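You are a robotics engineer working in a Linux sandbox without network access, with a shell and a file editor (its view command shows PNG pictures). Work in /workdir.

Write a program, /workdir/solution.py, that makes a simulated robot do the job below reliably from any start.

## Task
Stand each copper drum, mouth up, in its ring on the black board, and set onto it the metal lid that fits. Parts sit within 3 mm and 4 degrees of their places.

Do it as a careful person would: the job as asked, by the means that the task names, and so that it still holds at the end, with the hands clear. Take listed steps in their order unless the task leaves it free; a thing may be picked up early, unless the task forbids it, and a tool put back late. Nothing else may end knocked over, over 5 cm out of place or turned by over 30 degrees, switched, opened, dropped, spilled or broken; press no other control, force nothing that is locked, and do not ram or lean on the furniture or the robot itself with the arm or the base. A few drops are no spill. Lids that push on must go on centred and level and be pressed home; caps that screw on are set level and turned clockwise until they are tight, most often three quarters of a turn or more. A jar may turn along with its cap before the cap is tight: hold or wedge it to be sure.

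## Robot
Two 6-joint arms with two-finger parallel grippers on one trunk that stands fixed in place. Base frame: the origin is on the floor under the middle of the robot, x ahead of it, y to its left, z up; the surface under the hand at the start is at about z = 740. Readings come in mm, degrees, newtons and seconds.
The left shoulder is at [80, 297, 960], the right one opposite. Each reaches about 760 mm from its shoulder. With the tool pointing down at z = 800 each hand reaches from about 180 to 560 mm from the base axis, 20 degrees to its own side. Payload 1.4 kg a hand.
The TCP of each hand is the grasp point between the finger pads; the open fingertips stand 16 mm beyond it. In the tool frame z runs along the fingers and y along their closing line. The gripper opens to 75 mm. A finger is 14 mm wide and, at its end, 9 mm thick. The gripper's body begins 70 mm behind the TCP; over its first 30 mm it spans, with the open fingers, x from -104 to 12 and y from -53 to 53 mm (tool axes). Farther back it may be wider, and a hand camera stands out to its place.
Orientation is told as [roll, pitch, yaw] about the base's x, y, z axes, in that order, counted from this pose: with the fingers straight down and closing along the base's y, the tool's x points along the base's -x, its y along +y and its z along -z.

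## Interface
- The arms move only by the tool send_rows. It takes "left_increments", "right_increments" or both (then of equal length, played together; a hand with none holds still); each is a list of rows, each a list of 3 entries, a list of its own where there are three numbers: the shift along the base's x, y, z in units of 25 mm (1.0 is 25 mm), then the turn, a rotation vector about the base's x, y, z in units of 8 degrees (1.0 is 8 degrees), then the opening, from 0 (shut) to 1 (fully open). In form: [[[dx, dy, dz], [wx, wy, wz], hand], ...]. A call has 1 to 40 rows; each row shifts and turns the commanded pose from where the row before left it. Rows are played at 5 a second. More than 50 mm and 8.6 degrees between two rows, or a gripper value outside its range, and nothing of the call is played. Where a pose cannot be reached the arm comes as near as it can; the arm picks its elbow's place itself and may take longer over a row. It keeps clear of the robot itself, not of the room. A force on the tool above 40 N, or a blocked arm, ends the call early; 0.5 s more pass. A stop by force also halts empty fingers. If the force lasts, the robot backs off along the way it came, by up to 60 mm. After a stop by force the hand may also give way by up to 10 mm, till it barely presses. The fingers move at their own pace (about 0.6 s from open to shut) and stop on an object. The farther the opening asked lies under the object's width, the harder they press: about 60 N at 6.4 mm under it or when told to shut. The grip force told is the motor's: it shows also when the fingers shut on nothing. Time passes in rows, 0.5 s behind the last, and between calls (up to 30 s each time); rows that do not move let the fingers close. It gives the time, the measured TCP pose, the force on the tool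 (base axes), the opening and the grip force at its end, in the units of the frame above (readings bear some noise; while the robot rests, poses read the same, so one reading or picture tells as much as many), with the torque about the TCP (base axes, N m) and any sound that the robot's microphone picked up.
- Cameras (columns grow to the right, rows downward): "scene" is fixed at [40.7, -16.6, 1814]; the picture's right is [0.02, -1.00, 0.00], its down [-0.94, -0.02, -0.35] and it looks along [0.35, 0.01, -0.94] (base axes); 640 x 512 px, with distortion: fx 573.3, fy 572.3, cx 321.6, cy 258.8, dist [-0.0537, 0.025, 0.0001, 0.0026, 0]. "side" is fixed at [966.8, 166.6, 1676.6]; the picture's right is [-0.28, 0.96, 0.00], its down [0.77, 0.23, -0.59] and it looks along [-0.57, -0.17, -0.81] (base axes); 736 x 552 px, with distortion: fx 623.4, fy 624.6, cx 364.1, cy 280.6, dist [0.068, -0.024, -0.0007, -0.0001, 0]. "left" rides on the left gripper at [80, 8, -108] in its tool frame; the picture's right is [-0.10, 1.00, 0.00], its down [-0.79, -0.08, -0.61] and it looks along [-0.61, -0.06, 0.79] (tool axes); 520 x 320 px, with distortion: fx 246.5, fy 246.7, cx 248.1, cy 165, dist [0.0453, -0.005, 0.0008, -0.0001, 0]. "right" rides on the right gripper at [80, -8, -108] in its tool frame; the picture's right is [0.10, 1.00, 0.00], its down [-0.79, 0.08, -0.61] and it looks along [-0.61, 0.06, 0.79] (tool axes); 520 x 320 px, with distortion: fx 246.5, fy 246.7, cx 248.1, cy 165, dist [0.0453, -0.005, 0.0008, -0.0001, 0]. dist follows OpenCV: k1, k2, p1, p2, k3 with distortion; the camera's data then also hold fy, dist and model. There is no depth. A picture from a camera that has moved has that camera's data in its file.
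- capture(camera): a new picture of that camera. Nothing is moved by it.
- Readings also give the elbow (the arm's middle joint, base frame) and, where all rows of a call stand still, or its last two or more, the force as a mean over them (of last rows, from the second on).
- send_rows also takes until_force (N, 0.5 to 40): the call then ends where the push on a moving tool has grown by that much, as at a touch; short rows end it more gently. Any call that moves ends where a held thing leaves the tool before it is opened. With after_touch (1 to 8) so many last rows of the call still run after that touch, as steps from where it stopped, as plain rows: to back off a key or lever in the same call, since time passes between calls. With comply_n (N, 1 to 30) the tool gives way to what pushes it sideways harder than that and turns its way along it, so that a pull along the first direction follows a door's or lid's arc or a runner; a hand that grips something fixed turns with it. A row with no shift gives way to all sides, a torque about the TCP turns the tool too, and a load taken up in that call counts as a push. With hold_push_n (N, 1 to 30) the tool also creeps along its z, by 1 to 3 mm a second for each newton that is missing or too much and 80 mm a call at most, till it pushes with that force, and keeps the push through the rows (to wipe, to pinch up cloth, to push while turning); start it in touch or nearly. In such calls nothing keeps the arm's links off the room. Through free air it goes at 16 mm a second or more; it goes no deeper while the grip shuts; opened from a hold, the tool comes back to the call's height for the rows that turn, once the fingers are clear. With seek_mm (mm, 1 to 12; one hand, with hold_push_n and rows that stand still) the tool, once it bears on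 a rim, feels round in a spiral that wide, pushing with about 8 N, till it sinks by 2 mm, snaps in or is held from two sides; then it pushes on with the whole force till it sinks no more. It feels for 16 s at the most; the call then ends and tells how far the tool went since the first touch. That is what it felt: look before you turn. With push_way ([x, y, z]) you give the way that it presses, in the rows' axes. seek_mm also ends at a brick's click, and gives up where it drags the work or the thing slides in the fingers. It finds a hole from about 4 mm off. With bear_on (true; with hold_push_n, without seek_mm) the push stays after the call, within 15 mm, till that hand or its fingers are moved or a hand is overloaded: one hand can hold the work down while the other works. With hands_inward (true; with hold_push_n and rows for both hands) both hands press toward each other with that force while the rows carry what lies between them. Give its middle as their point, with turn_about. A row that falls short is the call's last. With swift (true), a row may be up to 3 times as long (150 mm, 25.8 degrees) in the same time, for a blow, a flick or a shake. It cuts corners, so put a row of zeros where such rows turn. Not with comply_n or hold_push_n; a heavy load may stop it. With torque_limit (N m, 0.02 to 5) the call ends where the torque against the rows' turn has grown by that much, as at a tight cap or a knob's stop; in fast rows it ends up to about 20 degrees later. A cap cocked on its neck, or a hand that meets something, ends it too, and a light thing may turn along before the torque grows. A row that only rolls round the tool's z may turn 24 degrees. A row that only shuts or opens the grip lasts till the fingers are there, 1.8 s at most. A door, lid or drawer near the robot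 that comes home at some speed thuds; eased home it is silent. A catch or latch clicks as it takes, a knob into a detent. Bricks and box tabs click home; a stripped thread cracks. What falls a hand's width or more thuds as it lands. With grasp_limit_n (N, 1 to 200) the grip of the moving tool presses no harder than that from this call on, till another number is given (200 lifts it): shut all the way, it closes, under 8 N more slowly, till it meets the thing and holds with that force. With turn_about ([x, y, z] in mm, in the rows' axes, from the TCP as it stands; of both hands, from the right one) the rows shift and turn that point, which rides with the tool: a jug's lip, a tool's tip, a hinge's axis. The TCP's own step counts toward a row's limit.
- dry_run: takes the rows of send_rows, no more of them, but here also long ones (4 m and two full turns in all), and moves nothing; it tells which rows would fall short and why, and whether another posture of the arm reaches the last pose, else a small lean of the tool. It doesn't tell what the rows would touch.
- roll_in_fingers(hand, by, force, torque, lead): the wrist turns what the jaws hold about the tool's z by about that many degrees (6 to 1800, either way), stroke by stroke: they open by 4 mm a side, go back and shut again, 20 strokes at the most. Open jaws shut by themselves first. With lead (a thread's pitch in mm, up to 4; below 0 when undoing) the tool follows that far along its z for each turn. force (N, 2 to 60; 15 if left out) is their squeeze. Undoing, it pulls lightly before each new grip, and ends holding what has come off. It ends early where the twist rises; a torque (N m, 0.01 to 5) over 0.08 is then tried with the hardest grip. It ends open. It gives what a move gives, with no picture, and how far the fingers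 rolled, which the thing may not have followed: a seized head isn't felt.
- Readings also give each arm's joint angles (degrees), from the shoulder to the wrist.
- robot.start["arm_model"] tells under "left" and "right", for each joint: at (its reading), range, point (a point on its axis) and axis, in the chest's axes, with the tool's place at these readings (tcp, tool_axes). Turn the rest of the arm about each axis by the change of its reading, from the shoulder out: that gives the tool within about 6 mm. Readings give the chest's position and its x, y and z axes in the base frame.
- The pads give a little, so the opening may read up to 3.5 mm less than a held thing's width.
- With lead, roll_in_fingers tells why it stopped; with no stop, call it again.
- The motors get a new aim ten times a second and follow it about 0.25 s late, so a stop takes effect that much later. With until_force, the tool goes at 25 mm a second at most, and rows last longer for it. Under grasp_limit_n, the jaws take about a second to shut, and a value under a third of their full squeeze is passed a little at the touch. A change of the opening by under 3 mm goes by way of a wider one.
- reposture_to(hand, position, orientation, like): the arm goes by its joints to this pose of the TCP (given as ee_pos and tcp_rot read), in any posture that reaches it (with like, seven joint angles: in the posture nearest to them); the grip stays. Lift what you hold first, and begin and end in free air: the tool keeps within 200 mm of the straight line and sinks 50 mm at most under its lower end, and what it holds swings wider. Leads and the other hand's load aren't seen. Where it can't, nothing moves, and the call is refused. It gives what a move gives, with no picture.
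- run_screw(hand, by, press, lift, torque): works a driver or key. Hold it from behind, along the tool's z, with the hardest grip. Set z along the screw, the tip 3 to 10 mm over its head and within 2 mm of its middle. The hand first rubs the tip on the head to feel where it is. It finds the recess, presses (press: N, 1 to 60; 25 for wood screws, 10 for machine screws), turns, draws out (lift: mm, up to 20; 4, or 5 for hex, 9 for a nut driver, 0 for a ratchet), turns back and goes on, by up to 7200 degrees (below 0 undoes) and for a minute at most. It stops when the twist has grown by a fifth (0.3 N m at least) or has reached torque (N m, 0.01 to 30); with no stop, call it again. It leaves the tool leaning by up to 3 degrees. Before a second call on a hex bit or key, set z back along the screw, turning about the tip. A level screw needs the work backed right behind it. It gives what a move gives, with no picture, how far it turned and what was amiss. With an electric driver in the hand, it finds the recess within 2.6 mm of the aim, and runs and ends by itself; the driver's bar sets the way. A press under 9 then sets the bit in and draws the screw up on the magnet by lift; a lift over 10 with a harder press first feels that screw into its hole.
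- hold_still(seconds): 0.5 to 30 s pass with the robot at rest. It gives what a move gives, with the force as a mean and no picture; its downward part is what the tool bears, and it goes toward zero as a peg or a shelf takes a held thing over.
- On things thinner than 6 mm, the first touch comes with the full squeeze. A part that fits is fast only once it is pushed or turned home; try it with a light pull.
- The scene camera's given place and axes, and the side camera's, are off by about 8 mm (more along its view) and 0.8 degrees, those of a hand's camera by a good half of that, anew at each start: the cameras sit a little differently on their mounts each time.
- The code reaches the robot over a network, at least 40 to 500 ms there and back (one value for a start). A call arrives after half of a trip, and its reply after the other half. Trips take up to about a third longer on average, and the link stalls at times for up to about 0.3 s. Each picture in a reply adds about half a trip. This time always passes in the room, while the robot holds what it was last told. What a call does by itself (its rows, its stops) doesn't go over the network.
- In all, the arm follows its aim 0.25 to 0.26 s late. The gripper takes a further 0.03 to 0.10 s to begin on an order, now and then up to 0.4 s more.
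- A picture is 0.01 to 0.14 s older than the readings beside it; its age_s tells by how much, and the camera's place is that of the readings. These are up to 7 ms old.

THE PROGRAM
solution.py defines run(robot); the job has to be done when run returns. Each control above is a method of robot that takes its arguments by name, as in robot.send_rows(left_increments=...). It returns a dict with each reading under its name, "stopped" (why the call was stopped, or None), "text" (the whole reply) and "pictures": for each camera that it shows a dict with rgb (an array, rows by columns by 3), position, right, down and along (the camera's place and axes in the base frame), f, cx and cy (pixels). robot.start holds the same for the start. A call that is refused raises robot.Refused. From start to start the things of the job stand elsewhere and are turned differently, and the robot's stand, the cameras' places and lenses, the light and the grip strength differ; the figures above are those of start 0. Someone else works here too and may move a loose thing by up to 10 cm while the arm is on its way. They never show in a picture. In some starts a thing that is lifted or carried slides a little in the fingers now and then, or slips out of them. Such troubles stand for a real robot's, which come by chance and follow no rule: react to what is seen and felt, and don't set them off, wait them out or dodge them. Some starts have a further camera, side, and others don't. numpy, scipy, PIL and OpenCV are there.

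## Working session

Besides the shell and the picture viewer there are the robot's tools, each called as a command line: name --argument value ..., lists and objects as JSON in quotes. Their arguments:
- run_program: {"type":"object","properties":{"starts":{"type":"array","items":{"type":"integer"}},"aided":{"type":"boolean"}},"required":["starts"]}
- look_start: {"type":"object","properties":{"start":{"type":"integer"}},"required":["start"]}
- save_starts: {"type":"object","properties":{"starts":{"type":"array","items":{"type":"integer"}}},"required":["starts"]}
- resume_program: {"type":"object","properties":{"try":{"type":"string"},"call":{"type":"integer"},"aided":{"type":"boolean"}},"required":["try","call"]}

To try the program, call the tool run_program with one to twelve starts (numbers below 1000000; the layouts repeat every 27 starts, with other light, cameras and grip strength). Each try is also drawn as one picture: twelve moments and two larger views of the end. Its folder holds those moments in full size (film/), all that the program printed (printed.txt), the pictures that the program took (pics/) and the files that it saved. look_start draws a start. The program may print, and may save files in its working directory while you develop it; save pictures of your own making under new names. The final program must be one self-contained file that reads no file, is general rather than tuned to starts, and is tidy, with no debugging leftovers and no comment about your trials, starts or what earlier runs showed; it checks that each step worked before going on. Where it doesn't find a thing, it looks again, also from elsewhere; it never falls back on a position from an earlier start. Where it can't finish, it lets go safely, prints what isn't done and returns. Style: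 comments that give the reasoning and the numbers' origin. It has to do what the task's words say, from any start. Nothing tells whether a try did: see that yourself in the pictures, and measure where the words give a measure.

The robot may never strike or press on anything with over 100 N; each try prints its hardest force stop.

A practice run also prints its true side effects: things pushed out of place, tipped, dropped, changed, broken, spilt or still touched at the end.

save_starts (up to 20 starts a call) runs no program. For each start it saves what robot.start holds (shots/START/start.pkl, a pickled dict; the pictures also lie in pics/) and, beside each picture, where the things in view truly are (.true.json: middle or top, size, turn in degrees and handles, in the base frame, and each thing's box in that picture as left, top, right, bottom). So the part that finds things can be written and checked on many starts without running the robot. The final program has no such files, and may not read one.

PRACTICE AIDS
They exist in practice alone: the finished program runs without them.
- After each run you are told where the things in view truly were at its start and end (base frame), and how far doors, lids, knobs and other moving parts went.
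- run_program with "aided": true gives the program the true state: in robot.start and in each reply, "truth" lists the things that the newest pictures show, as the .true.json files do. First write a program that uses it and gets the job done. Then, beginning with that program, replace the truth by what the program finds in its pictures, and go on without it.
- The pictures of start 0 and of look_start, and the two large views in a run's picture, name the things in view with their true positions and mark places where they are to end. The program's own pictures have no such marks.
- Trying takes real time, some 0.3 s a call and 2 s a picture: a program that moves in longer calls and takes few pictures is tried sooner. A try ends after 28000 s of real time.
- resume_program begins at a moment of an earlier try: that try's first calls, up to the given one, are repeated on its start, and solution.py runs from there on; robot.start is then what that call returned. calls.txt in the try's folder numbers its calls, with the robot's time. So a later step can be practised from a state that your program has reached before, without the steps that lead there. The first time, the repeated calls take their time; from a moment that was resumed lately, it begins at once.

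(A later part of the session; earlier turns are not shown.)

```bash
cd /workdir; cat > summ.py <<'E'
import pickle,json,glob,numpy as np,cv2,os
for i in range(40):
    s=pickle.load(open(f'shots/{i}/start.pkl','rb'))
    th={}
    for f in glob.glob(f'shots/{i}/pics/*.true.json'):
        for t in json.load(open(f))['things']: th[t['name']]=t
    print(i,list(s['pictures']),s['left_ee_pos'],s['right_ee_pos'],s['chest position'],s['pictures']['scene']['position'])
    for n,t in sorted(th.items()): print('    ',n,t['centre'],t['size'],t['tilt'],t['foot_top_z'],t.get('handles'))
E
python3 summ.py | head -230
python3 -c "
import pickle,cv2,numpy as np
for g in range(5):
    ims=[]
    for i in range(g*6,g*6+6):
        s=pickle.load(open(f'shots/{i}/start.pkl','rb'))
        im=cv2.resize(s['pictures']['scene']['rgb'],(640,512))[:,:,::-1].copy()
        cv2.putText(im,str(i),(5,500),0,1,(0,255,255),2);ims.append(im)
    cv2.imwrite(f'pics/m{g}.png',np.vstack([np.hstack(ims[:3]),np.hstack(ims[3:])]))
"
```

```text
0 ['scene', 'right', 'left', 'side'] [297.8, 260.3, 1009.8] [304.8, -384.5, 960.2] [0.1, 0.1, 960.0] [  40.7  -16.6 1814. ]
     large sample drum [505.0, 37.0, 774.0] [123.0, 123.0, 68.0] 0 [740.0, 808.0] None
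     large sample lid [569.0, -285.0, 764.0] [127.0, 127.0, 49.0] 0 [740.0, 789.0] [[569.0, -285.0, 781.0]]
     medium sample drum [527.0, 267.0, 770.0] [107.0, 107.0, 60.0] 0 [740.0, 800.0] None
     medium sample lid [439.0, -393.0, 764.0] [111.0, 111.0, 49.0] 0 [740.0, 789.0] [[439.0, -393.0, 781.0]]
     small sample drum [364.0, 347.0, 766.0] [93.0, 93.0, 52.0] 0 [740.0, 792.0] None
     small sample lid [494.0, -105.0, 764.0] [97.0, 97.0, 49.0] 0 [740.0, 789.0] [[494.0, -105.0, 781.0]]
1 ['scene', 'right', 'left', 'side'] [344.2, 191.2, 962.2] [276.0, -443.8, 960.7] [0.1, -0.1, 960.1] [ 252.   -95.1 1888.6]
     large sample drum [540.0, -37.0, 774.0] [123.0, 123.0, 68.0] 0 [740.0, 808.0] None
     large sample lid [576.0, -395.0, 764.0] [127.0, 127.0, 49.0] 0 [740.0, 789.0] [[576.0, -395.0, 781.0]]
     medium sample drum [591.0, 182.0, 770.0] [107.0, 107.0, 60.0] 0 [740.0, 800.0] None
     medium sample lid [441.0, -513.0, 764.0] [111.0, 111.0, 49.0] 0 [740.0, 789.0] [[441.0, -513.0, 781.0]]
     small sample drum [407.0, 167.0, 766.0] [93.0, 93.0, 52.0] 0 [740.0, 792.0] None
     small sample lid [521.0, -221.0, 764.0] [97.0, 97.0, 49.0] 0 [740.0, 789.0] [[521.0, -221.0, 781.0]]
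2 ['scene', 'right', 'left', 'side'] [307.0, 128.8, 985.3] [269.6, -456.5, 960.9] [0.0, -0.0, 960.3] [ 282.1 -364.9 1844. ]
     large sample drum [540.0, -70.0, 774.0] [123.0, 123.0, 68.0] 0 [740.0, 808.0] None
     large sample lid [571.0, -392.0, 764.0] [127.0, 127.0, 49.0] 0 [740.0, 789.0] [[571.0, -392.0, 781.0]]
     medium sample drum [648.0, 117.0, 770.0] [107.0, 107.0, 60.0] 0 [740.0, 800.0] None
     medium sample lid [414.0, -504.0, 764.0] [111.0, 111.0, 49.0] 0 [740.0, 789.0] [[414.0, -504.0, 781.0]]
     small sample drum [401.0, 163.0, 766.0] [93.0, 93.0, 52.0] 0 [740.0, 792.0] None
     small sample lid [529.0, -212.0, 764.0] [97.0, 97.0, 49.0] 0 [740.0, 789.0] [[529.0, -212.0, 781.0]]
3 ['scene', 'right', 'left', 'side'] [308.4, 332.1, 961.2] [304.8, -383.9, 959.4] [-0.2, -0.2, 960.0] [ 134.6 -157.9 1814.8]
     large sample drum [563.0, 95.0, 774.0] [123.0, 123.0, 68.0] 0 [740.0, 808.0] None
     large sample lid [557.0, -338.0, 764.0] [127.0, 127.0, 49.0] 0 [740.0, 789.0] [[557.0, -338.0, 781.0]]
     medium sample drum [538.0, 221.0, 770.0] [107.0, 107.0, 60.0] 0 [740.0, 800.0] None
     medium sample lid [346.0, -369.0, 764.0] [111.0, 111.0, 49.0] 0 [740.0, 789.0] [[346.0, -369.0, 781.0]]
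     small sample drum [392.0, 364.0, 766.0] [93.0, 93.0, 52.0] 0 [740.0, 792.0] None
     small sample lid [556.0, -94.0, 764.0] [97.0, 97.0, 49.0] 0 [740.0, 789.0] [[556.0, -94.0, 781.0]]
4 ['scene', 'right', 'left', 'side'] [300.2, 144.4, 995.0] [254.3, -469.1, 1011.0] [0.1, -0.1, 960.1] [ 282.4 -246.6 1840.1]
     large sample drum [542.0, -136.0, 774.0] [123.0, 123.0, 68.0] 0 [740.0, 808.0] None
     large sample lid [524.0, -490.0, 764.0] [127.0, 127.0, 49.0] 0 [740.0, 789.0] [[524.0, -490.0, 781.0]]
     medium sample drum [566.0, 95.0, 770.0] [107.0, 107.0, 60.0] 0 [740.0, 800.0] None
     medium sample lid [341.0, -466.0, 764.0] [111.0, 111.0, 49.0] 0 [740.0, 789.0] [[341.0, -466.0, 781.0]]
     small sample drum [369.0, 172.0, 766.0] [93.0, 93.0, 52.0] 0 [740.0, 792.0] None
     small sample lid [529.0, -282.0, 764.0] [97.0, 97.0, 49.0] 0 [740.0, 789.0] [[529.0, -282.0, 781.0]]
5 ['scene', 'right', 'left', 'side'] [283.6, 431.0, 961.0] [238.2, -492.2, 961.3] [0.0, -0.0, 960.0] [ 208.4  -35.2 1955.8]
     large sample drum [512.0, -169.0, 774.0] [123.0, 123.0, 68.0] 0 [740.0, 808.0] None
     large sample lid [547.0, -519.0, 764.0] [127.0, 127.0, 49.0] 0 [740.0, 789.0] [[547.0, -519.0, 781.0]]
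     medium sample drum [581.0, 8.0, 770.0] [107.0, 107.0, 60.0] 0 [740.0, 800.0] None
     medium sample lid [408.0, -648.0, 764.0] [111.0, 111.0, 49.0] 0 [740.0, 789.0] [[408.0, -648.0, 781.0]]
     small sample drum [372.0, 143.0, 766.0] [93.0, 93.0, 52.0] 0 [740.0, 792.0] None
     small sample lid [494.0, -319.0, 764.0] [97.0, 97.0, 49.0] 0 [740.0, 789.0] [[494.0, -319.0, 781.0]]
6 ['scene', 'right', 'left', 'side'] [288.9, 418.7, 988.4] [228.8, -501.0, 961.7] [-0.0, 0.1, 960.0] [ 158.8   -4.  1906. ]
     large sample drum [470.0, -140.0, 774.0] [123.0, 123.0, 68.0] 0 [740.0, 808.0] None
     large sample lid [569.0, -452.0, 764.0] [127.0, 127.0, 49.0] 0 [740.0, 789.0] [[569.0, -452.0, 781.0]]
     medium sample drum [495.0, -27.0, 770.0] [107.0, 107.0, 60.0] 0 [740.0, 800.0] None
     medium sample lid [326.0, -505.0, 764.0] [111.0, 111.0, 49.0] 0 [740.0, 789.0] [[326.0, -505.0, 781.0]]
     small sample drum [322.0, 58.0, 766.0] [93.0, 93.0, 52.0] 0 [740.0, 792.0] None
     small sample lid [474.0, -296.0, 764.0] [97.0, 97.0, 49.0] 0 [740.0, 789.0] [[474.0, -296.0, 781.0]]
7 ['scene', 'right', 'left', 'side'] [315.3, 107.7, 962.9] [236.8, -495.6, 961.2] [-0.0, 0.1, 959.8] [ 226.7  -97.  1847.4]
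     large sample drum [520.0, -162.0, 774.0] [123.0, 123.0, 68.0] 0 [740.0, 808.0] None
     large sample lid [571.0, -539.0, 764.0] [127.0, 127.0, 49.0] 0 [740.0, 789.0] [[571.0, -539.0, 781.0]]
     medium sample drum [603.0, 10.0, 770.0] [107.0, 107.0, 60.0] 0 [740.0, 800.0] None
     medium sample lid [357.0, -625.0, 764.0] [111.0, 111.0, 49.0] 0 [740.0, 789.0] [[357.0, -625.0, 781.0]]
     small sample drum [375.0, 111.0, 766.0] [93.0, 93.0, 52.0] 0 [740.0, 792.0] None
     small sample lid [459.0, -360.0, 765.0] [97.0, 97.0, 49.0] 1 [740.0, 790.0] [[459.0, -360.0, 781.0]]
8 ['scene', 'right', 'left', 'side'] [316.9, 107.6, 962.7] [266.2, -459.3, 960.2] [0.0, 0.2, 959.9] [ 299.6 -176.3 1814.8]
     large sample drum [540.0, -70.0, 774.0] [123.0, 123.0, 68.0] 0 [740.0, 808.0] None
     large sample lid [615.0, -418.0, 764.0] [127.0, 127.0, 49.0] 0 [740.0, 789.0] [[615.0, -418.0, 781.0]]
     medium sample drum [536.0, 79.0, 770.0] [107.0, 107.0, 60.0] 0 [740.0, 800.0] None
     medium sample lid [394.0, -445.0, 764.0] [111.0, 111.0, 49.0] 0 [740.0, 789.0] [[394.0, -445.0, 781.0]]
     small sample drum [393.0, 164.0, 766.0] [93.0, 93.0, 52.0] 0 [740.0, 792.0] None
     small sample lid [498.0, -278.0, 764.0] [97.0, 97.0, 49.0] 0 [740.0, 789.0] [[498.0, -278.0, 781.0]]
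9 ['scene', 'right', 'left', 'side'] [316.5, 103.9, 963.0] [251.6, -476.1, 960.5] [0.0, 0.0, 959.9] [ 182.1 -419.7 1868.3]
     large sample drum [540.0, -140.0, 774.0] [123.0, 123.0, 68.0] 0 [740.0, 808.0] None
     large sample lid [589.0, -420.0, 764.0] [127.0, 127.0, 49.0] 0 [740.0, 789.0] [[589.0, -420.0, 781.0]]
     medium sample drum [557.0, 128.0, 770.0] [107.0, 107.0, 60.0] 0 [740.0, 800.0] None
     medium sample lid [464.0, -609.0, 764.0] [111.0, 111.0, 49.0] 0 [740.0, 789.0] [[464.0, -609.0, 781.0]]
     small sample drum [327.0, 102.0, 766.0] [93.0, 93.0, 52.0] 0 [740.0, 792.0] None
     small sample lid [529.0, -282.0, 764.0] [97.0, 97.0, 49.0] 0 [740.0, 789.0] [[529.0, -282.0, 781.0]]
10 ['scene', 'right', 'left', 'side'] [321.3, 86.2, 963.3] [245.5, -484.7, 962.3] [-0.0, -0.0, 960.1] [ 121.6 -603.7 2145.5]
     large sample drum [604.0, -124.0, 774.0] [123.0, 123.0, 68.0] 0 [740.0, 808.0] None
     large sample lid [595.0, -515.0, 764.0] [127.0, 127.0, 49.0] 0 [740.0, 789.0] [[595.0, -515.0, 781.0]]
     medium sample drum [549.0, 51.0, 770.0] [107.0, 107.0, 60.0] 0 [740.0, 800.0] None
     medium sample lid [404.0, -633.0, 764.0] [111.0, 111.0, 49.0] 0 [740.0, 789.0] [[404.0, -633.0, 781.0]]
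     small sample drum [412.0, 110.0, 766.0] [93.0, 93.0, 52.0] 0 [740.0, 792.0] None
     small sample lid [565.0, -318.0, 764.0] [97.0, 97.0, 49.0] 0 [740.0, 789.0] [[565.0, -318.0, 781.0]]
11 ['scene', 'right', 'left', 'side'] [308.6, 124.2, 962.9] [253.5, -478.5, 992.5] [-0.1, 0.1, 959.9] [  32.6 -510.1 2124.1]
     large sample drum [534.0, -131.0, 774.0] [123.0, 123.0, 68.0] 0 [740.0, 808.0] None
     large sample lid [610.0, -516.0, 764.0] [127.0, 127.0, 49.0] 0 [740.0, 789.0] [[610.0, -516.0, 781.0]]
     medium sample drum [626.0, 58.0, 770.0] [107.0, 107.0, 60.0] 0 [740.0, 800.0] None
     medium sample lid [395.0, -592.0, 764.0] [111.0, 111.0, 49.0] 0 [740.0, 789.0] [[395.0, -592.0, 781.0]]
     small sample drum [404.0, 150.0, 766.0] [93.0, 93.0, 52.0] 0 [740.0, 792.0] None
     small sample lid [526.0, -356.0, 764.0] [97.0, 97.0, 49.0] 0 [740.0, 789.0] [[526.0, -356.0, 781.0]]
12 ['scene', 'right', 'left', 'side'] [259.2, 83.0, 995.1] [261.5, -463.2, 960.5] [-0.1, -0.1, 959.9] [ 250.6 -377.4 1803.2]
     large sample drum [505.0, -105.0, 774.0] [123.0, 123.0, 68.0] 0 [740.0, 808.0] None
     large sample lid [568.0, -478.0, 764.0] [127.0, 127.0, 49.0] 0 [740.0, 789.0] [[568.0, -478.0, 781.0]]
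     medium sample drum [488.0, 180.0, 770.0] [107.0, 107.0, 60.0] 0 [740.0, 800.0] None
     medium sample lid [328.0, -515.0, 764.0] [111.0, 111.0, 49.0] 0 [740.0, 789.0] [[328.0, -515.0, 781.0]]
     small sample drum [355.0, 95.0, 766.0] [93.0, 93.0, 52.0] 0 [740.0, 792.0] None
     small sample lid [505.0, -283.0, 764.0] [97.0, 97.0, 49.0] 0 [740.0, 789.0] [[505.0, -283.0, 781.0]]
13 ['scene', 'right', 'left', 'side'] [265.6, 60.8, 963.3] [240.5, -487.4, 1016.3] [-0.1, -0.1, 959.8] [ -33.8 -288.5 2154.4]
     large sample drum [470.0, -140.0, 774.0] [123.0, 123.0, 68.0] 0 [740.0, 808.0] None
     large sample lid [534.0, -451.0, 764.0] [127.0, 127.0, 49.0] 0 [740.0, 789.0] [[534.0, -451.0, 781.0]]
     medium sample drum [500.0, 35.0, 770.0] [107.0, 107.0, 60.0] 0 [740.0, 800.0] None
     medium sample lid [288.0, -589.0, 764.0] [111.0, 111.0, 49.0] 0 [740.0, 789.0] [[288.0, -589.0, 781.0]]
     small sample drum [306.0, 109.0, 766.0] [93.0, 93.0, 52.0] 0 [740.0, 792.0] None
     small sample lid [455.0, -294.0, 764.0] [97.0, 97.0, 49.0] 0 [740.0, 789.0] [[455.0, -294.0, 781.0]]
14 ['scene', 'right', 'left', 'side'] [275.9, 441.2, 1000.0] [248.3, -485.6, 961.2] [0.0, -0.1, 960.1] [ 196.6 -121.1 1940.8]
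     large sample drum [540.0, -140.0, 774.0] [123.0, 123.0, 68.0] 0 [740.0, 808.0] None
     large sample lid [636.0, -506.0, 764.0] [127.0, 127.0, 49.0] 0 [740.0, 789.0] [[636.0, -506.0, 781.0]]
     medium sample drum [624.0, 39.0, 770.0] [107.0, 107.0, 60.0] 0 [740.0, 800.0] None
     medium sample lid [466.0, -592.0, 764.0] [111.0, 111.0, 49.0] 0 [740.0, 789.0] [[466.0, -592.0, 781.0]]
     small sample drum [439.0, 122.0, 766.0] [93.0, 93.0, 52.0] 0 [740.0, 792.0] None
     small sample lid [530.0, -334.0, 764.0] [97.0, 97.0, 49.0] 0 [740.0, 789.0] [[530.0, -334.0, 781.0]]
15 ['scene', 'right', 'left', 'side'] [259.1, 90.5, 1005.4] [249.1, -484.4, 961.6] [-0.0, -0.0, 960.0] [-4.0000e-01 -4.6500e+02  2.0894e+03]
     large sample drum [540.0, -140.0, 774.0] [123.0, 123.0, 68.0] 0 [740.0, 808.0] None
     large sample lid [578.0, -396.0, 764.0] [127.0, 127.0, 49.0] 0 [740.0, 789.0] [[578.0, -396.0, 781.0]]
     medium sample drum [525.0, 120.0, 770.0] [107.0, 107.0, 60.0] 0 [740.0, 800.0] None
     medium sample lid [320.0, -500.0, 764.0] [111.0, 111.0, 49.0] 0 [740.0, 789.0] [[320.0, -500.0, 781.0]]
     small sample drum [304.0, 78.0, 766.0] [93.0, 93.0, 52.0] 0 [740.0, 792.0] None
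     small sample lid [529.0, -282.0, 764.0] [97.0, 97.0, 49.0] 0 [740.0, 789.0] [[529.0, -282.0, 781.0]]
16 ['scene', 'right', 'left', 'side'] [279.3, 437.8, 1006.9] [242.9, -484.0, 961.6] [-0.1, -0.0, 960.0] [ 122.6  222.5 1864.3]
     large sample drum [469.0, -133.0, 774.0] [123.0, 123.0, 68.0] 0 [740.0, 808.0] None
     large sample lid [487.0, -412.0, 764.0] [127.0, 127.0, 49.0] 0 [740.0, 789.0] [[487.0, -412.0, 781.0]]
     medium sample drum [520.0, 52.0, 770.0] [107.0, 107.0, 60.0] 0 [740.0, 800.0] None
     medium sample lid [308.0, -591.0, 764.0] [111.0, 111.0, 49.0] 0 [740.0, 789.0] [[308.0, -591.0, 781.0]]
     small sample drum [369.0, 102.0, 766.0] [93.0, 93.0, 52.0] 0 [740.0, 792.0] None
     small sample lid [459.0, -282.0, 764.0] [97.0, 97.0, 49.0] 0 [740.0, 789.0] [[459.0, -282.0, 781.0]]
17 ['scene', 'right', 'left', 'side'] [323.7, 86.3, 963.3] [247.6, -480.4, 991.5] [0.1, 0.0, 960.0] [ 298.4 -356.2 1834.1]
     large sample drum [589.0, -106.0, 774.0] [123.0, 123.0, 68.0] 0 [740.0, 808.0] None
     large sample lid [666.0, -520.0, 764.0] [127.0, 127.0, 49.0] 0 [740.0, 789.0] [[666.0, -520.0, 781.0]]
     medium sample drum [515.0, 113.0, 770.0] [107.0, 107.0, 60.0] 0 [740.0, 800.0] None
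     medium sample lid [464.0, -573.0, 764.0] [111.0, 111.0, 49.0] 0 [740.0, 789.0] [[464.0, -573.0, 781.0]]
     small sample drum [361.0, 68.0, 766.0] [93.0, 93.0, 52.0] 0 [740.0, 792.0] None
     small sample lid [599.0, -349.0, 764.0] [97.0, 97.0, 49.0] 0 [740.0, 789.0] [[599.0, -349.0, 781.0]]
18 ['scene', 'right', 'left', 'side'] [292.9, 266.3, 1011.2] [304.4, -384.4, 959.5] [-0.0, -0.1, 959.9] [  64.5  -41.6 1875.8]
     large sample drum [505.0, 37.0, 774.0] [123.0, 123.0, 68.0] 0 [740.0, 808.0] None
     large sample lid [492.0, -300.0, 764.0] [127.0, 127.0, 49.0] 0 [740.0, 789.0] [[492.0, -300.0, 781.0]]
     medium sample drum [474.0, 249.0, 770.0] [107.0, 107.0, 60.0] 0 [740.0, 800.0] None
     medium sample lid [354.0, -448.0, 764.0] [111.0, 111.0, 49.0] 0 [740.0, 789.0] [[354.0, -448.0, 781.0]]
     small sample drum [348.0, 350.0, 766.0] [93.0, 93.0, 52.0] 0 [740.0, 792.0] None
     small sample lid [494.0, -105.0, 764.0] [97.0, 97.0, 49.0] 0 [740.0, 789.0] [[494.0, -105.0, 781.0]]
19 ['scene', 'right', 'left', 'side'] [353.4, 173.9, 962.8] [272.3, -452.3, 961.0] [-0.1, -0.1, 960.1] [ 253.6 -223.7 1838.7]
     large sample drum [540.0, -70.0, 774.0] [123.0, 123.0, 68.0] 0 [740.0, 808.0] None
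     large sample lid [585.0, -408.0, 764.0] [127.0, 127.0, 49.0] 0 [740.0, 789.0] [[585.0, -408.0, 781.0]]
     medium sample drum [616.0, 147.0, 770.0] [107.0, 107.0, 60.0] 0 [740.0, 800.0] None
     medium sample lid [397.0, -478.0, 764.0] [111.0, 111.0, 49.0] 0 [740.0, 789.0] [[397.0, -478.0, 781.0]]
     small sample drum [418.0, 175.0, 766.0] [93.0, 93.0, 52.0] 0 [740.0, 792.0] None
     small sample lid [526.0, -214.0, 764.0] [97.0, 97.0, 49.0] 0 [740.0, 789.0] [[526.0, -214.0, 781.0]]
20 ['scene', 'right', 'left', 'side'] [276.9, 442.2, 1006.2] [360.9, -223.2, 962.4] [0.0, -0.2, 960.0] [ 160.6 -224.2 1940.6]
     large sample drum [470.0, -140.0, 774.0] [123.0, 123.0, 68.0] 0 [740.0, 808.0] None
     large sample lid [519.0, -516.0, 764.0] [127.0, 127.0, 49.0] 0 [740.0, 789.0] [[519.0, -516.0, 781.0]]
     leaflet [762.0, -210.0, 873.0] [420.0, 193.0, 265.0] 0 [740.0, 1005.0] None
     medium sample drum [505.0, 28.0, 770.0] [107.0, 107.0, 60.0] 0 [740.0, 800.0] None
     medium sample lid [348.0, -564.0, 764.0] [111.0, 111.0, 49.0] 0 [740.0, 789.0] [[348.0, -564.0, 781.0]]
     small sample drum [367.0, 170.0, 766.0] [93.0, 93.0, 52.0] 0 [740.0, 792.0] None
     small sample lid [439.0, -361.0, 764.0] [97.0, 97.0, 49.0] 0 [740.0, 789.0] [[439.0, -361.0, 781.0]]
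21 ['scene', 'right', 'left', 'side'] [316.0, 106.5, 963.2] [250.2, -472.9, 1011.8] [-0.2, 0.0, 959.9] [ 275.6 -512.9 1834.9]
     large sample drum [540.0, -140.0, 774.0] [123.0, 123.0, 68.0] 0 [740.0, 808.0] None
     large sample lid [501.0, -500.0, 764.0] [127.0, 127.0, 49.0] 0 [740.0, 789.0] [[501.0, -500.0, 781.0]]
     medium sample drum [459.0, 158.0, 770.0] [107.0, 107.0, 60.0] 0 [740.0, 800.0] None
     medium sample lid [360.0, -600.0, 764.0] [111.0, 111.0, 49.0] 0 [740.0, 789.0] [[360.0, -600.0, 781.0]]
     small sample drum [330.0, 79.0, 766.0] [93.0, 93.0, 52.0] 0 [740.0, 792.0] None
     small sample lid [529.0, -298.0, 764.0] [97.0, 97.0, 49.0] 0 [740.0, 789.0] [[529.0, -298.0, 781.0]]
22 ['scene', 'right', 'left', 'side'] [319.8, 91.9, 963.3] [252.6, -478.3, 962.3] [0.1, 0.0, 960.0] [ 200.6 -358.4 1826.7]
     large sample drum [470.0, -140.0, 774.0] [123.0, 123.0, 68.0] 0 [740.0, 808.0] None
     large sample lid [591.0, -490.0, 764.0] [127.0, 127.0, 49.0] 0 [740.0, 789.0] [[591.0, -490.0, 781.0]]
     medium sample drum [516.0, 131.0, 770.0] [107.0, 107.0, 60.0] 0 [740.0, 800.0] None
     medium sample lid [375.0, -562.0, 764.0] [111.0, 111.0, 49.0] 0 [740.0, 789.0] [[375.0, -562.0, 781.0]]
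     small sample drum [340.0, 109.0, 766.0] [93.0, 93.0, 52.0] 0 [740.0, 792.0] None
     small sample lid [455.0, -307.0, 764.0] [97.0, 97.0, 49.0] 0 [740.0, 789.0] [[455.0, -307.0, 781.0]]
23 ['scene', 'right', 'left', 'side'] [272.0, 449.2, 960.6] [252.4, -475.0, 960.5] [-0.0, 0.1, 960.0] [  66.   108.5 1889.9]
     large sample drum [570.0, -98.0, 774.0] [123.0, 123.0, 68.0] 0 [740.0, 808.0] None
     large sample lid [539.0, -528.0, 764.0] [127.0, 127.0, 49.0] 0 [740.0, 789.0] [[539.0, -528.0, 781.0]]
     medium sample drum [484.0, 64.0, 770.0] [107.0, 107.0, 60.0] 0 [740.0, 800.0] None
     medium sample lid [322.0, -495.0, 764.0] [111.0, 111.0, 49.0] 0 [740.0, 789.0] [[322.0, -495.0, 781.0]]
     small sample drum [349.0, 134.0, 766.0] [93.0, 93.0, 52.0] 0 [740.0, 792.0] None
     small sample lid [529.0, -282.0, 764.0] [97.0, 97.0, 49.0] 0 [740.0, 789.0] [[529.0, -282.0, 781.0]]
24 ['scene', 'right', 'left', 'side'] [312.8, 112.7, 962.9] [261.6, -464.7, 960.9] [-0.2, -0.1, 960.0] [ 238.4 -129.8 1857. ]
     large sample drum [505.0, -105.0, 774.0] [123.0, 123.0, 68.0] 0 [740.0, 808.0] None
     large sample lid [550.0, -438.0, 764.0] [127.0, 127.0, 49.0] 0 [740.0, 789.0] [[550.0, -438.0, 781.0]]
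     medium sample drum [574.0, 117.0, 770.0] [107.0, 107.0, 60.0] 0 [740.0, 800.0] None
     medium sample lid [359.0, -510.0, 764.0] [111.0, 111.0, 49.0] 0 [740.0, 789.0] [[359.0, -510.0, 781.0]]
     small sample drum [363.0, 142.0, 766.0] [93.0, 93.0, 52.0] 0 [740.0, 792.0] None
     small sample lid [507.0, -255.0, 764.0] [97.0, 97.0, 49.0] 0 [740.0, 789.0] [[507.0, -255.0, 781.0]]
25 ['scene', 'right', 'left', 'side'] [312.8, 238.3, 961.6] [287.1, -427.0, 990.9] [-0.1, -0.2, 959.9] [ 172.9 -150.8 1880.2]
     large sample drum [505.0, -34.0, 774.0] [123.0, 123.0, 68.0] 0 [740.0, 808.0] None
     large sample lid [502.0, -348.0, 764.0] [127.0, 127.0, 49.0] 0 [740.0, 789.0] [[502.0, -348.0, 781.0]]
     medium sample drum [556.0, 176.0, 770.0] [107.0, 107.0, 60.0] 0 [740.0, 800.0] None
     medium sample lid [323.0, -489.0, 764.0] [111.0, 111.0, 49.0] 0 [740.0, 789.0] [[323.0, -489.0, 781.0]]
     small sample drum [416.0, 269.0, 766.0] [93.0, 93.0, 52.0] 0 [740.0, 792.0] None
     small sample lid [494.0, -176.0, 764.0] [97.0, 97.0, 49.0] 0 [740.0, 789.0] [[494.0, -176.0, 781.0]]
26 ['scene', 'right', 'left', 'side'] [284.4, 175.9, 1000.9] [277.7, -438.9, 1000.9] [-0.1, 0.0, 959.9] [ 174.7 -240.8 1839.3]
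     large sample drum [505.0, -34.0, 774.0] [123.0, 123.0, 68.0] 0 [740.0, 808.0] None
     large sample lid [547.0, -447.0, 764.0] [127.0, 127.0, 49.0] 0 [740.0, 789.0] [[547.0, -447.0, 781.0]]
     medium sample drum [627.0, 165.0, 770.0] [107.0, 107.0, 60.0] 0 [740.0, 800.0] None
     medium sample lid [350.0, -501.0, 764.0] [111.0, 111.0, 49.0] 0 [740.0, 789.0] [[350.0, -501.0, 781.0]]
     small sample drum [413.0, 174.0, 766.0] [93.0, 93.0, 52.0] 0 [740.0, 792.0] None
     small sample lid [489.0, -237.0, 764.0] [97.0, 97.0, 49.0] 0 [740.0, 789.0] [[489.0, -237.0, 781.0]]
27 ['scene', 'right', 'left', 'side'] [261.9, 296.6, 961.0] [303.9, -384.2, 959.9] [-0.0, -0.1, 960.0] [ 336.2  -43.2 1878.4]
     large sample drum [505.0, 37.0, 774.0] [123.0, 123.0, 68.0] 0 [740.0, 808.0] None
     large sample lid [569.0, -285.0, 764.0] [127.0, 127.0, 49.0] 0 [740.0, 789.0] [[569.0, -285.0, 781.0]]
     medium sample drum [527.0, 267.0, 770.0] [107.0, 107.0, 60.0] 0 [740.0, 800.0] None
     medium sample lid [439.0, -393.0, 764.0] [111.0, 111.0, 49.0] 0 [740.0, 789.0] [[439.0, -393.0, 781.0]]
     small sample drum [364.0, 347.0, 766.0] [93.0, 93.0, 52.0] 0 [740.0, 792.0] None
     small sample lid [494.0, -105.0, 764.0] [97.0, 97.0, 49.0] 0 [740.0, 789.0] [[494.0, -105.0, 781.0]]
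28 ['scene', 'right', 'left', 'side'] [344.1, 191.9, 962.3] [278.9, -445.6, 983.3] [-0.1, -0.2, 960.0] [ 142.   -68.3 1860.6]
     large sample drum [540.0, -37.0, 774.0] [123.0, 123.0, 68.0] 0 [740.0, 808.0] None
     large sample lid [576.0, -394.0, 764.0] [127.0, 127.0, 49.0] 0 [740.0, 789.0] [[576.0, -394.0, 781.0]]
     medium sample drum [591.0, 183.0, 770.0] [107.0, 107.0, 60.0] 0 [740.0, 800.0] None
     medium sample lid [441.0, -513.0, 764.0] [111.0, 111.0, 49.0] 0 [740.0, 789.0] [[441.0, -513.0, 781.0]]
     small sample drum [407.0, 167.0, 766.0] [93.0, 93.0, 52.0] 0 [740.0, 792.0] None
     small sample lid [522.0, -221.0, 764.0] [97.0, 97.0, 49.0] 0 [740.0, 789.0] [[522.0, -221.0, 781.0]]
29 ['scene', 'right', 'left', 'side'] [309.0, 121.0, 962.7] [268.7, -455.4, 961.0] [-0.0, 0.1, 960.2] [ 215.9 -417.5 1805.3]
     large sample drum [540.0, -70.0, 774.0] [123.0, 123.0, 68.0] 0 [740.0, 808.0] None
     large sample lid [571.0, -392.0, 764.0] [127.0, 127.0, 49.0] 0 [740.0, 789.0] [[571.0, -392.0, 781.0]]
     medium sample drum [648.0, 117.0, 770.0] [107.0, 107.0, 60.0] 0 [740.0, 800.0] None
     medium sample lid [414.0, -504.0, 764.0] [111.0, 111.0, 49.0] 0 [740.0, 789.0] [[414.0, -504.0, 781.0]]
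     small sample drum [401.0, 163.0, 766.0] [93.0, 93.0, 52.0] 0 [740.0, 792.0] None
     small sample lid [529.0, -212.0, 764.0] [97.0, 97.0, 49.0] 0 [740.0, 789.0] [[529.0, -212.0, 781.0]]
30 ['scene', 'right', 'left', 'side'] [297.9, 292.6, 961.4] [305.5, -384.1, 982.9] [0.1, 0.0, 959.9] [ 145.8  -54.2 2188.1]
     large sample drum [563.0, 95.0, 774.0] [123.0, 123.0, 68.0] 0 [740.0, 808.0] None
     large sample lid [557.0, -338.0, 764.0] [127.0, 127.0, 49.0] 0 [740.0, 789.0] [[557.0, -338.0, 781.0]]
     medium sample drum [538.0, 221.0, 770.0] [107.0, 107.0, 60.0] 0 [740.0, 800.0] None
     medium sample lid [346.0, -369.0, 764.0] [111.0, 111.0, 49.0] 0 [740.0, 789.0] [[346.0, -369.0, 781.0]]
     small sample drum [392.0, 364.0, 766.0] [93.0, 93.0, 52.0] 0 [740.0, 792.0] None
     small sample lid [556.0, -94.0, 764.0] [97.0, 97.0, 49.0] 0 [740.0, 789.0] [[556.0, -94.0, 781.0]]
31 ['scene', 'right', 'left', 'side'] [306.0, 132.2, 962.6] [255.6, -471.5, 1002.4] [0.2, -0.0, 960.2] [  14.3  -40.2 2142.8]
     large sample drum [542.0, -136.0, 774.0] [123.0, 123.0, 68.0] 0 [740.0, 808.0] None
     large sample lid [524.0, -490.0, 764.0] [127.0, 127.0, 49.0] 0 [740.0, 789.0] [[524.0, -490.0, 781.0]]
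     medium sample drum [566.0, 95.0, 770.0] [107.0, 107.0, 60.0] 0 [740.0, 800.0] None
     medium sample lid [341.0, -466.0, 764.0] [111.0, 111.0, 49.0] 0 [740.0, 789.0] [[341.0, -466.0, 781.0]]
     small sample drum [369.0, 172.0, 766.0] [93.0, 93.0, 52.0] 0 [740.0, 792.0] None
     small sample lid [529.0, -282.0, 764.0] [97.0, 97.0, 49.0] 0 [740.0, 789.0] [[529.0, -282.0, 781.0]]
32 ['scene', 'right', 'left', 'side'] [283.3, 429.9, 961.2] [239.0, -493.8, 1001.4] [0.1, 0.0, 960.0] [ 213.7 -219.2 1963.7]
     large sample drum [512.0, -169.0, 774.0] [123.0, 123.0, 68.0] 0 [740.0, 808.0] None
     large sample lid [547.0, -519.0, 764.0] [127.0, 127.0, 49.0] 0 [740.0, 789.0] [[547.0, -519.0, 781.0]]
     medium sample drum [581.0, 8.0, 770.0] [107.0, 107.0, 60.0] 0 [740.0, 800.0] None
     medium sample lid [408.0, -648.0, 764.0] [111.0, 111.0, 49.0] 0 [740.0, 789.0] [[408.0, -648.0, 781.0]]Exception ignored on flushing sys.stdout:
BrokenPipeError: [Errno 32] Broken pipe
```

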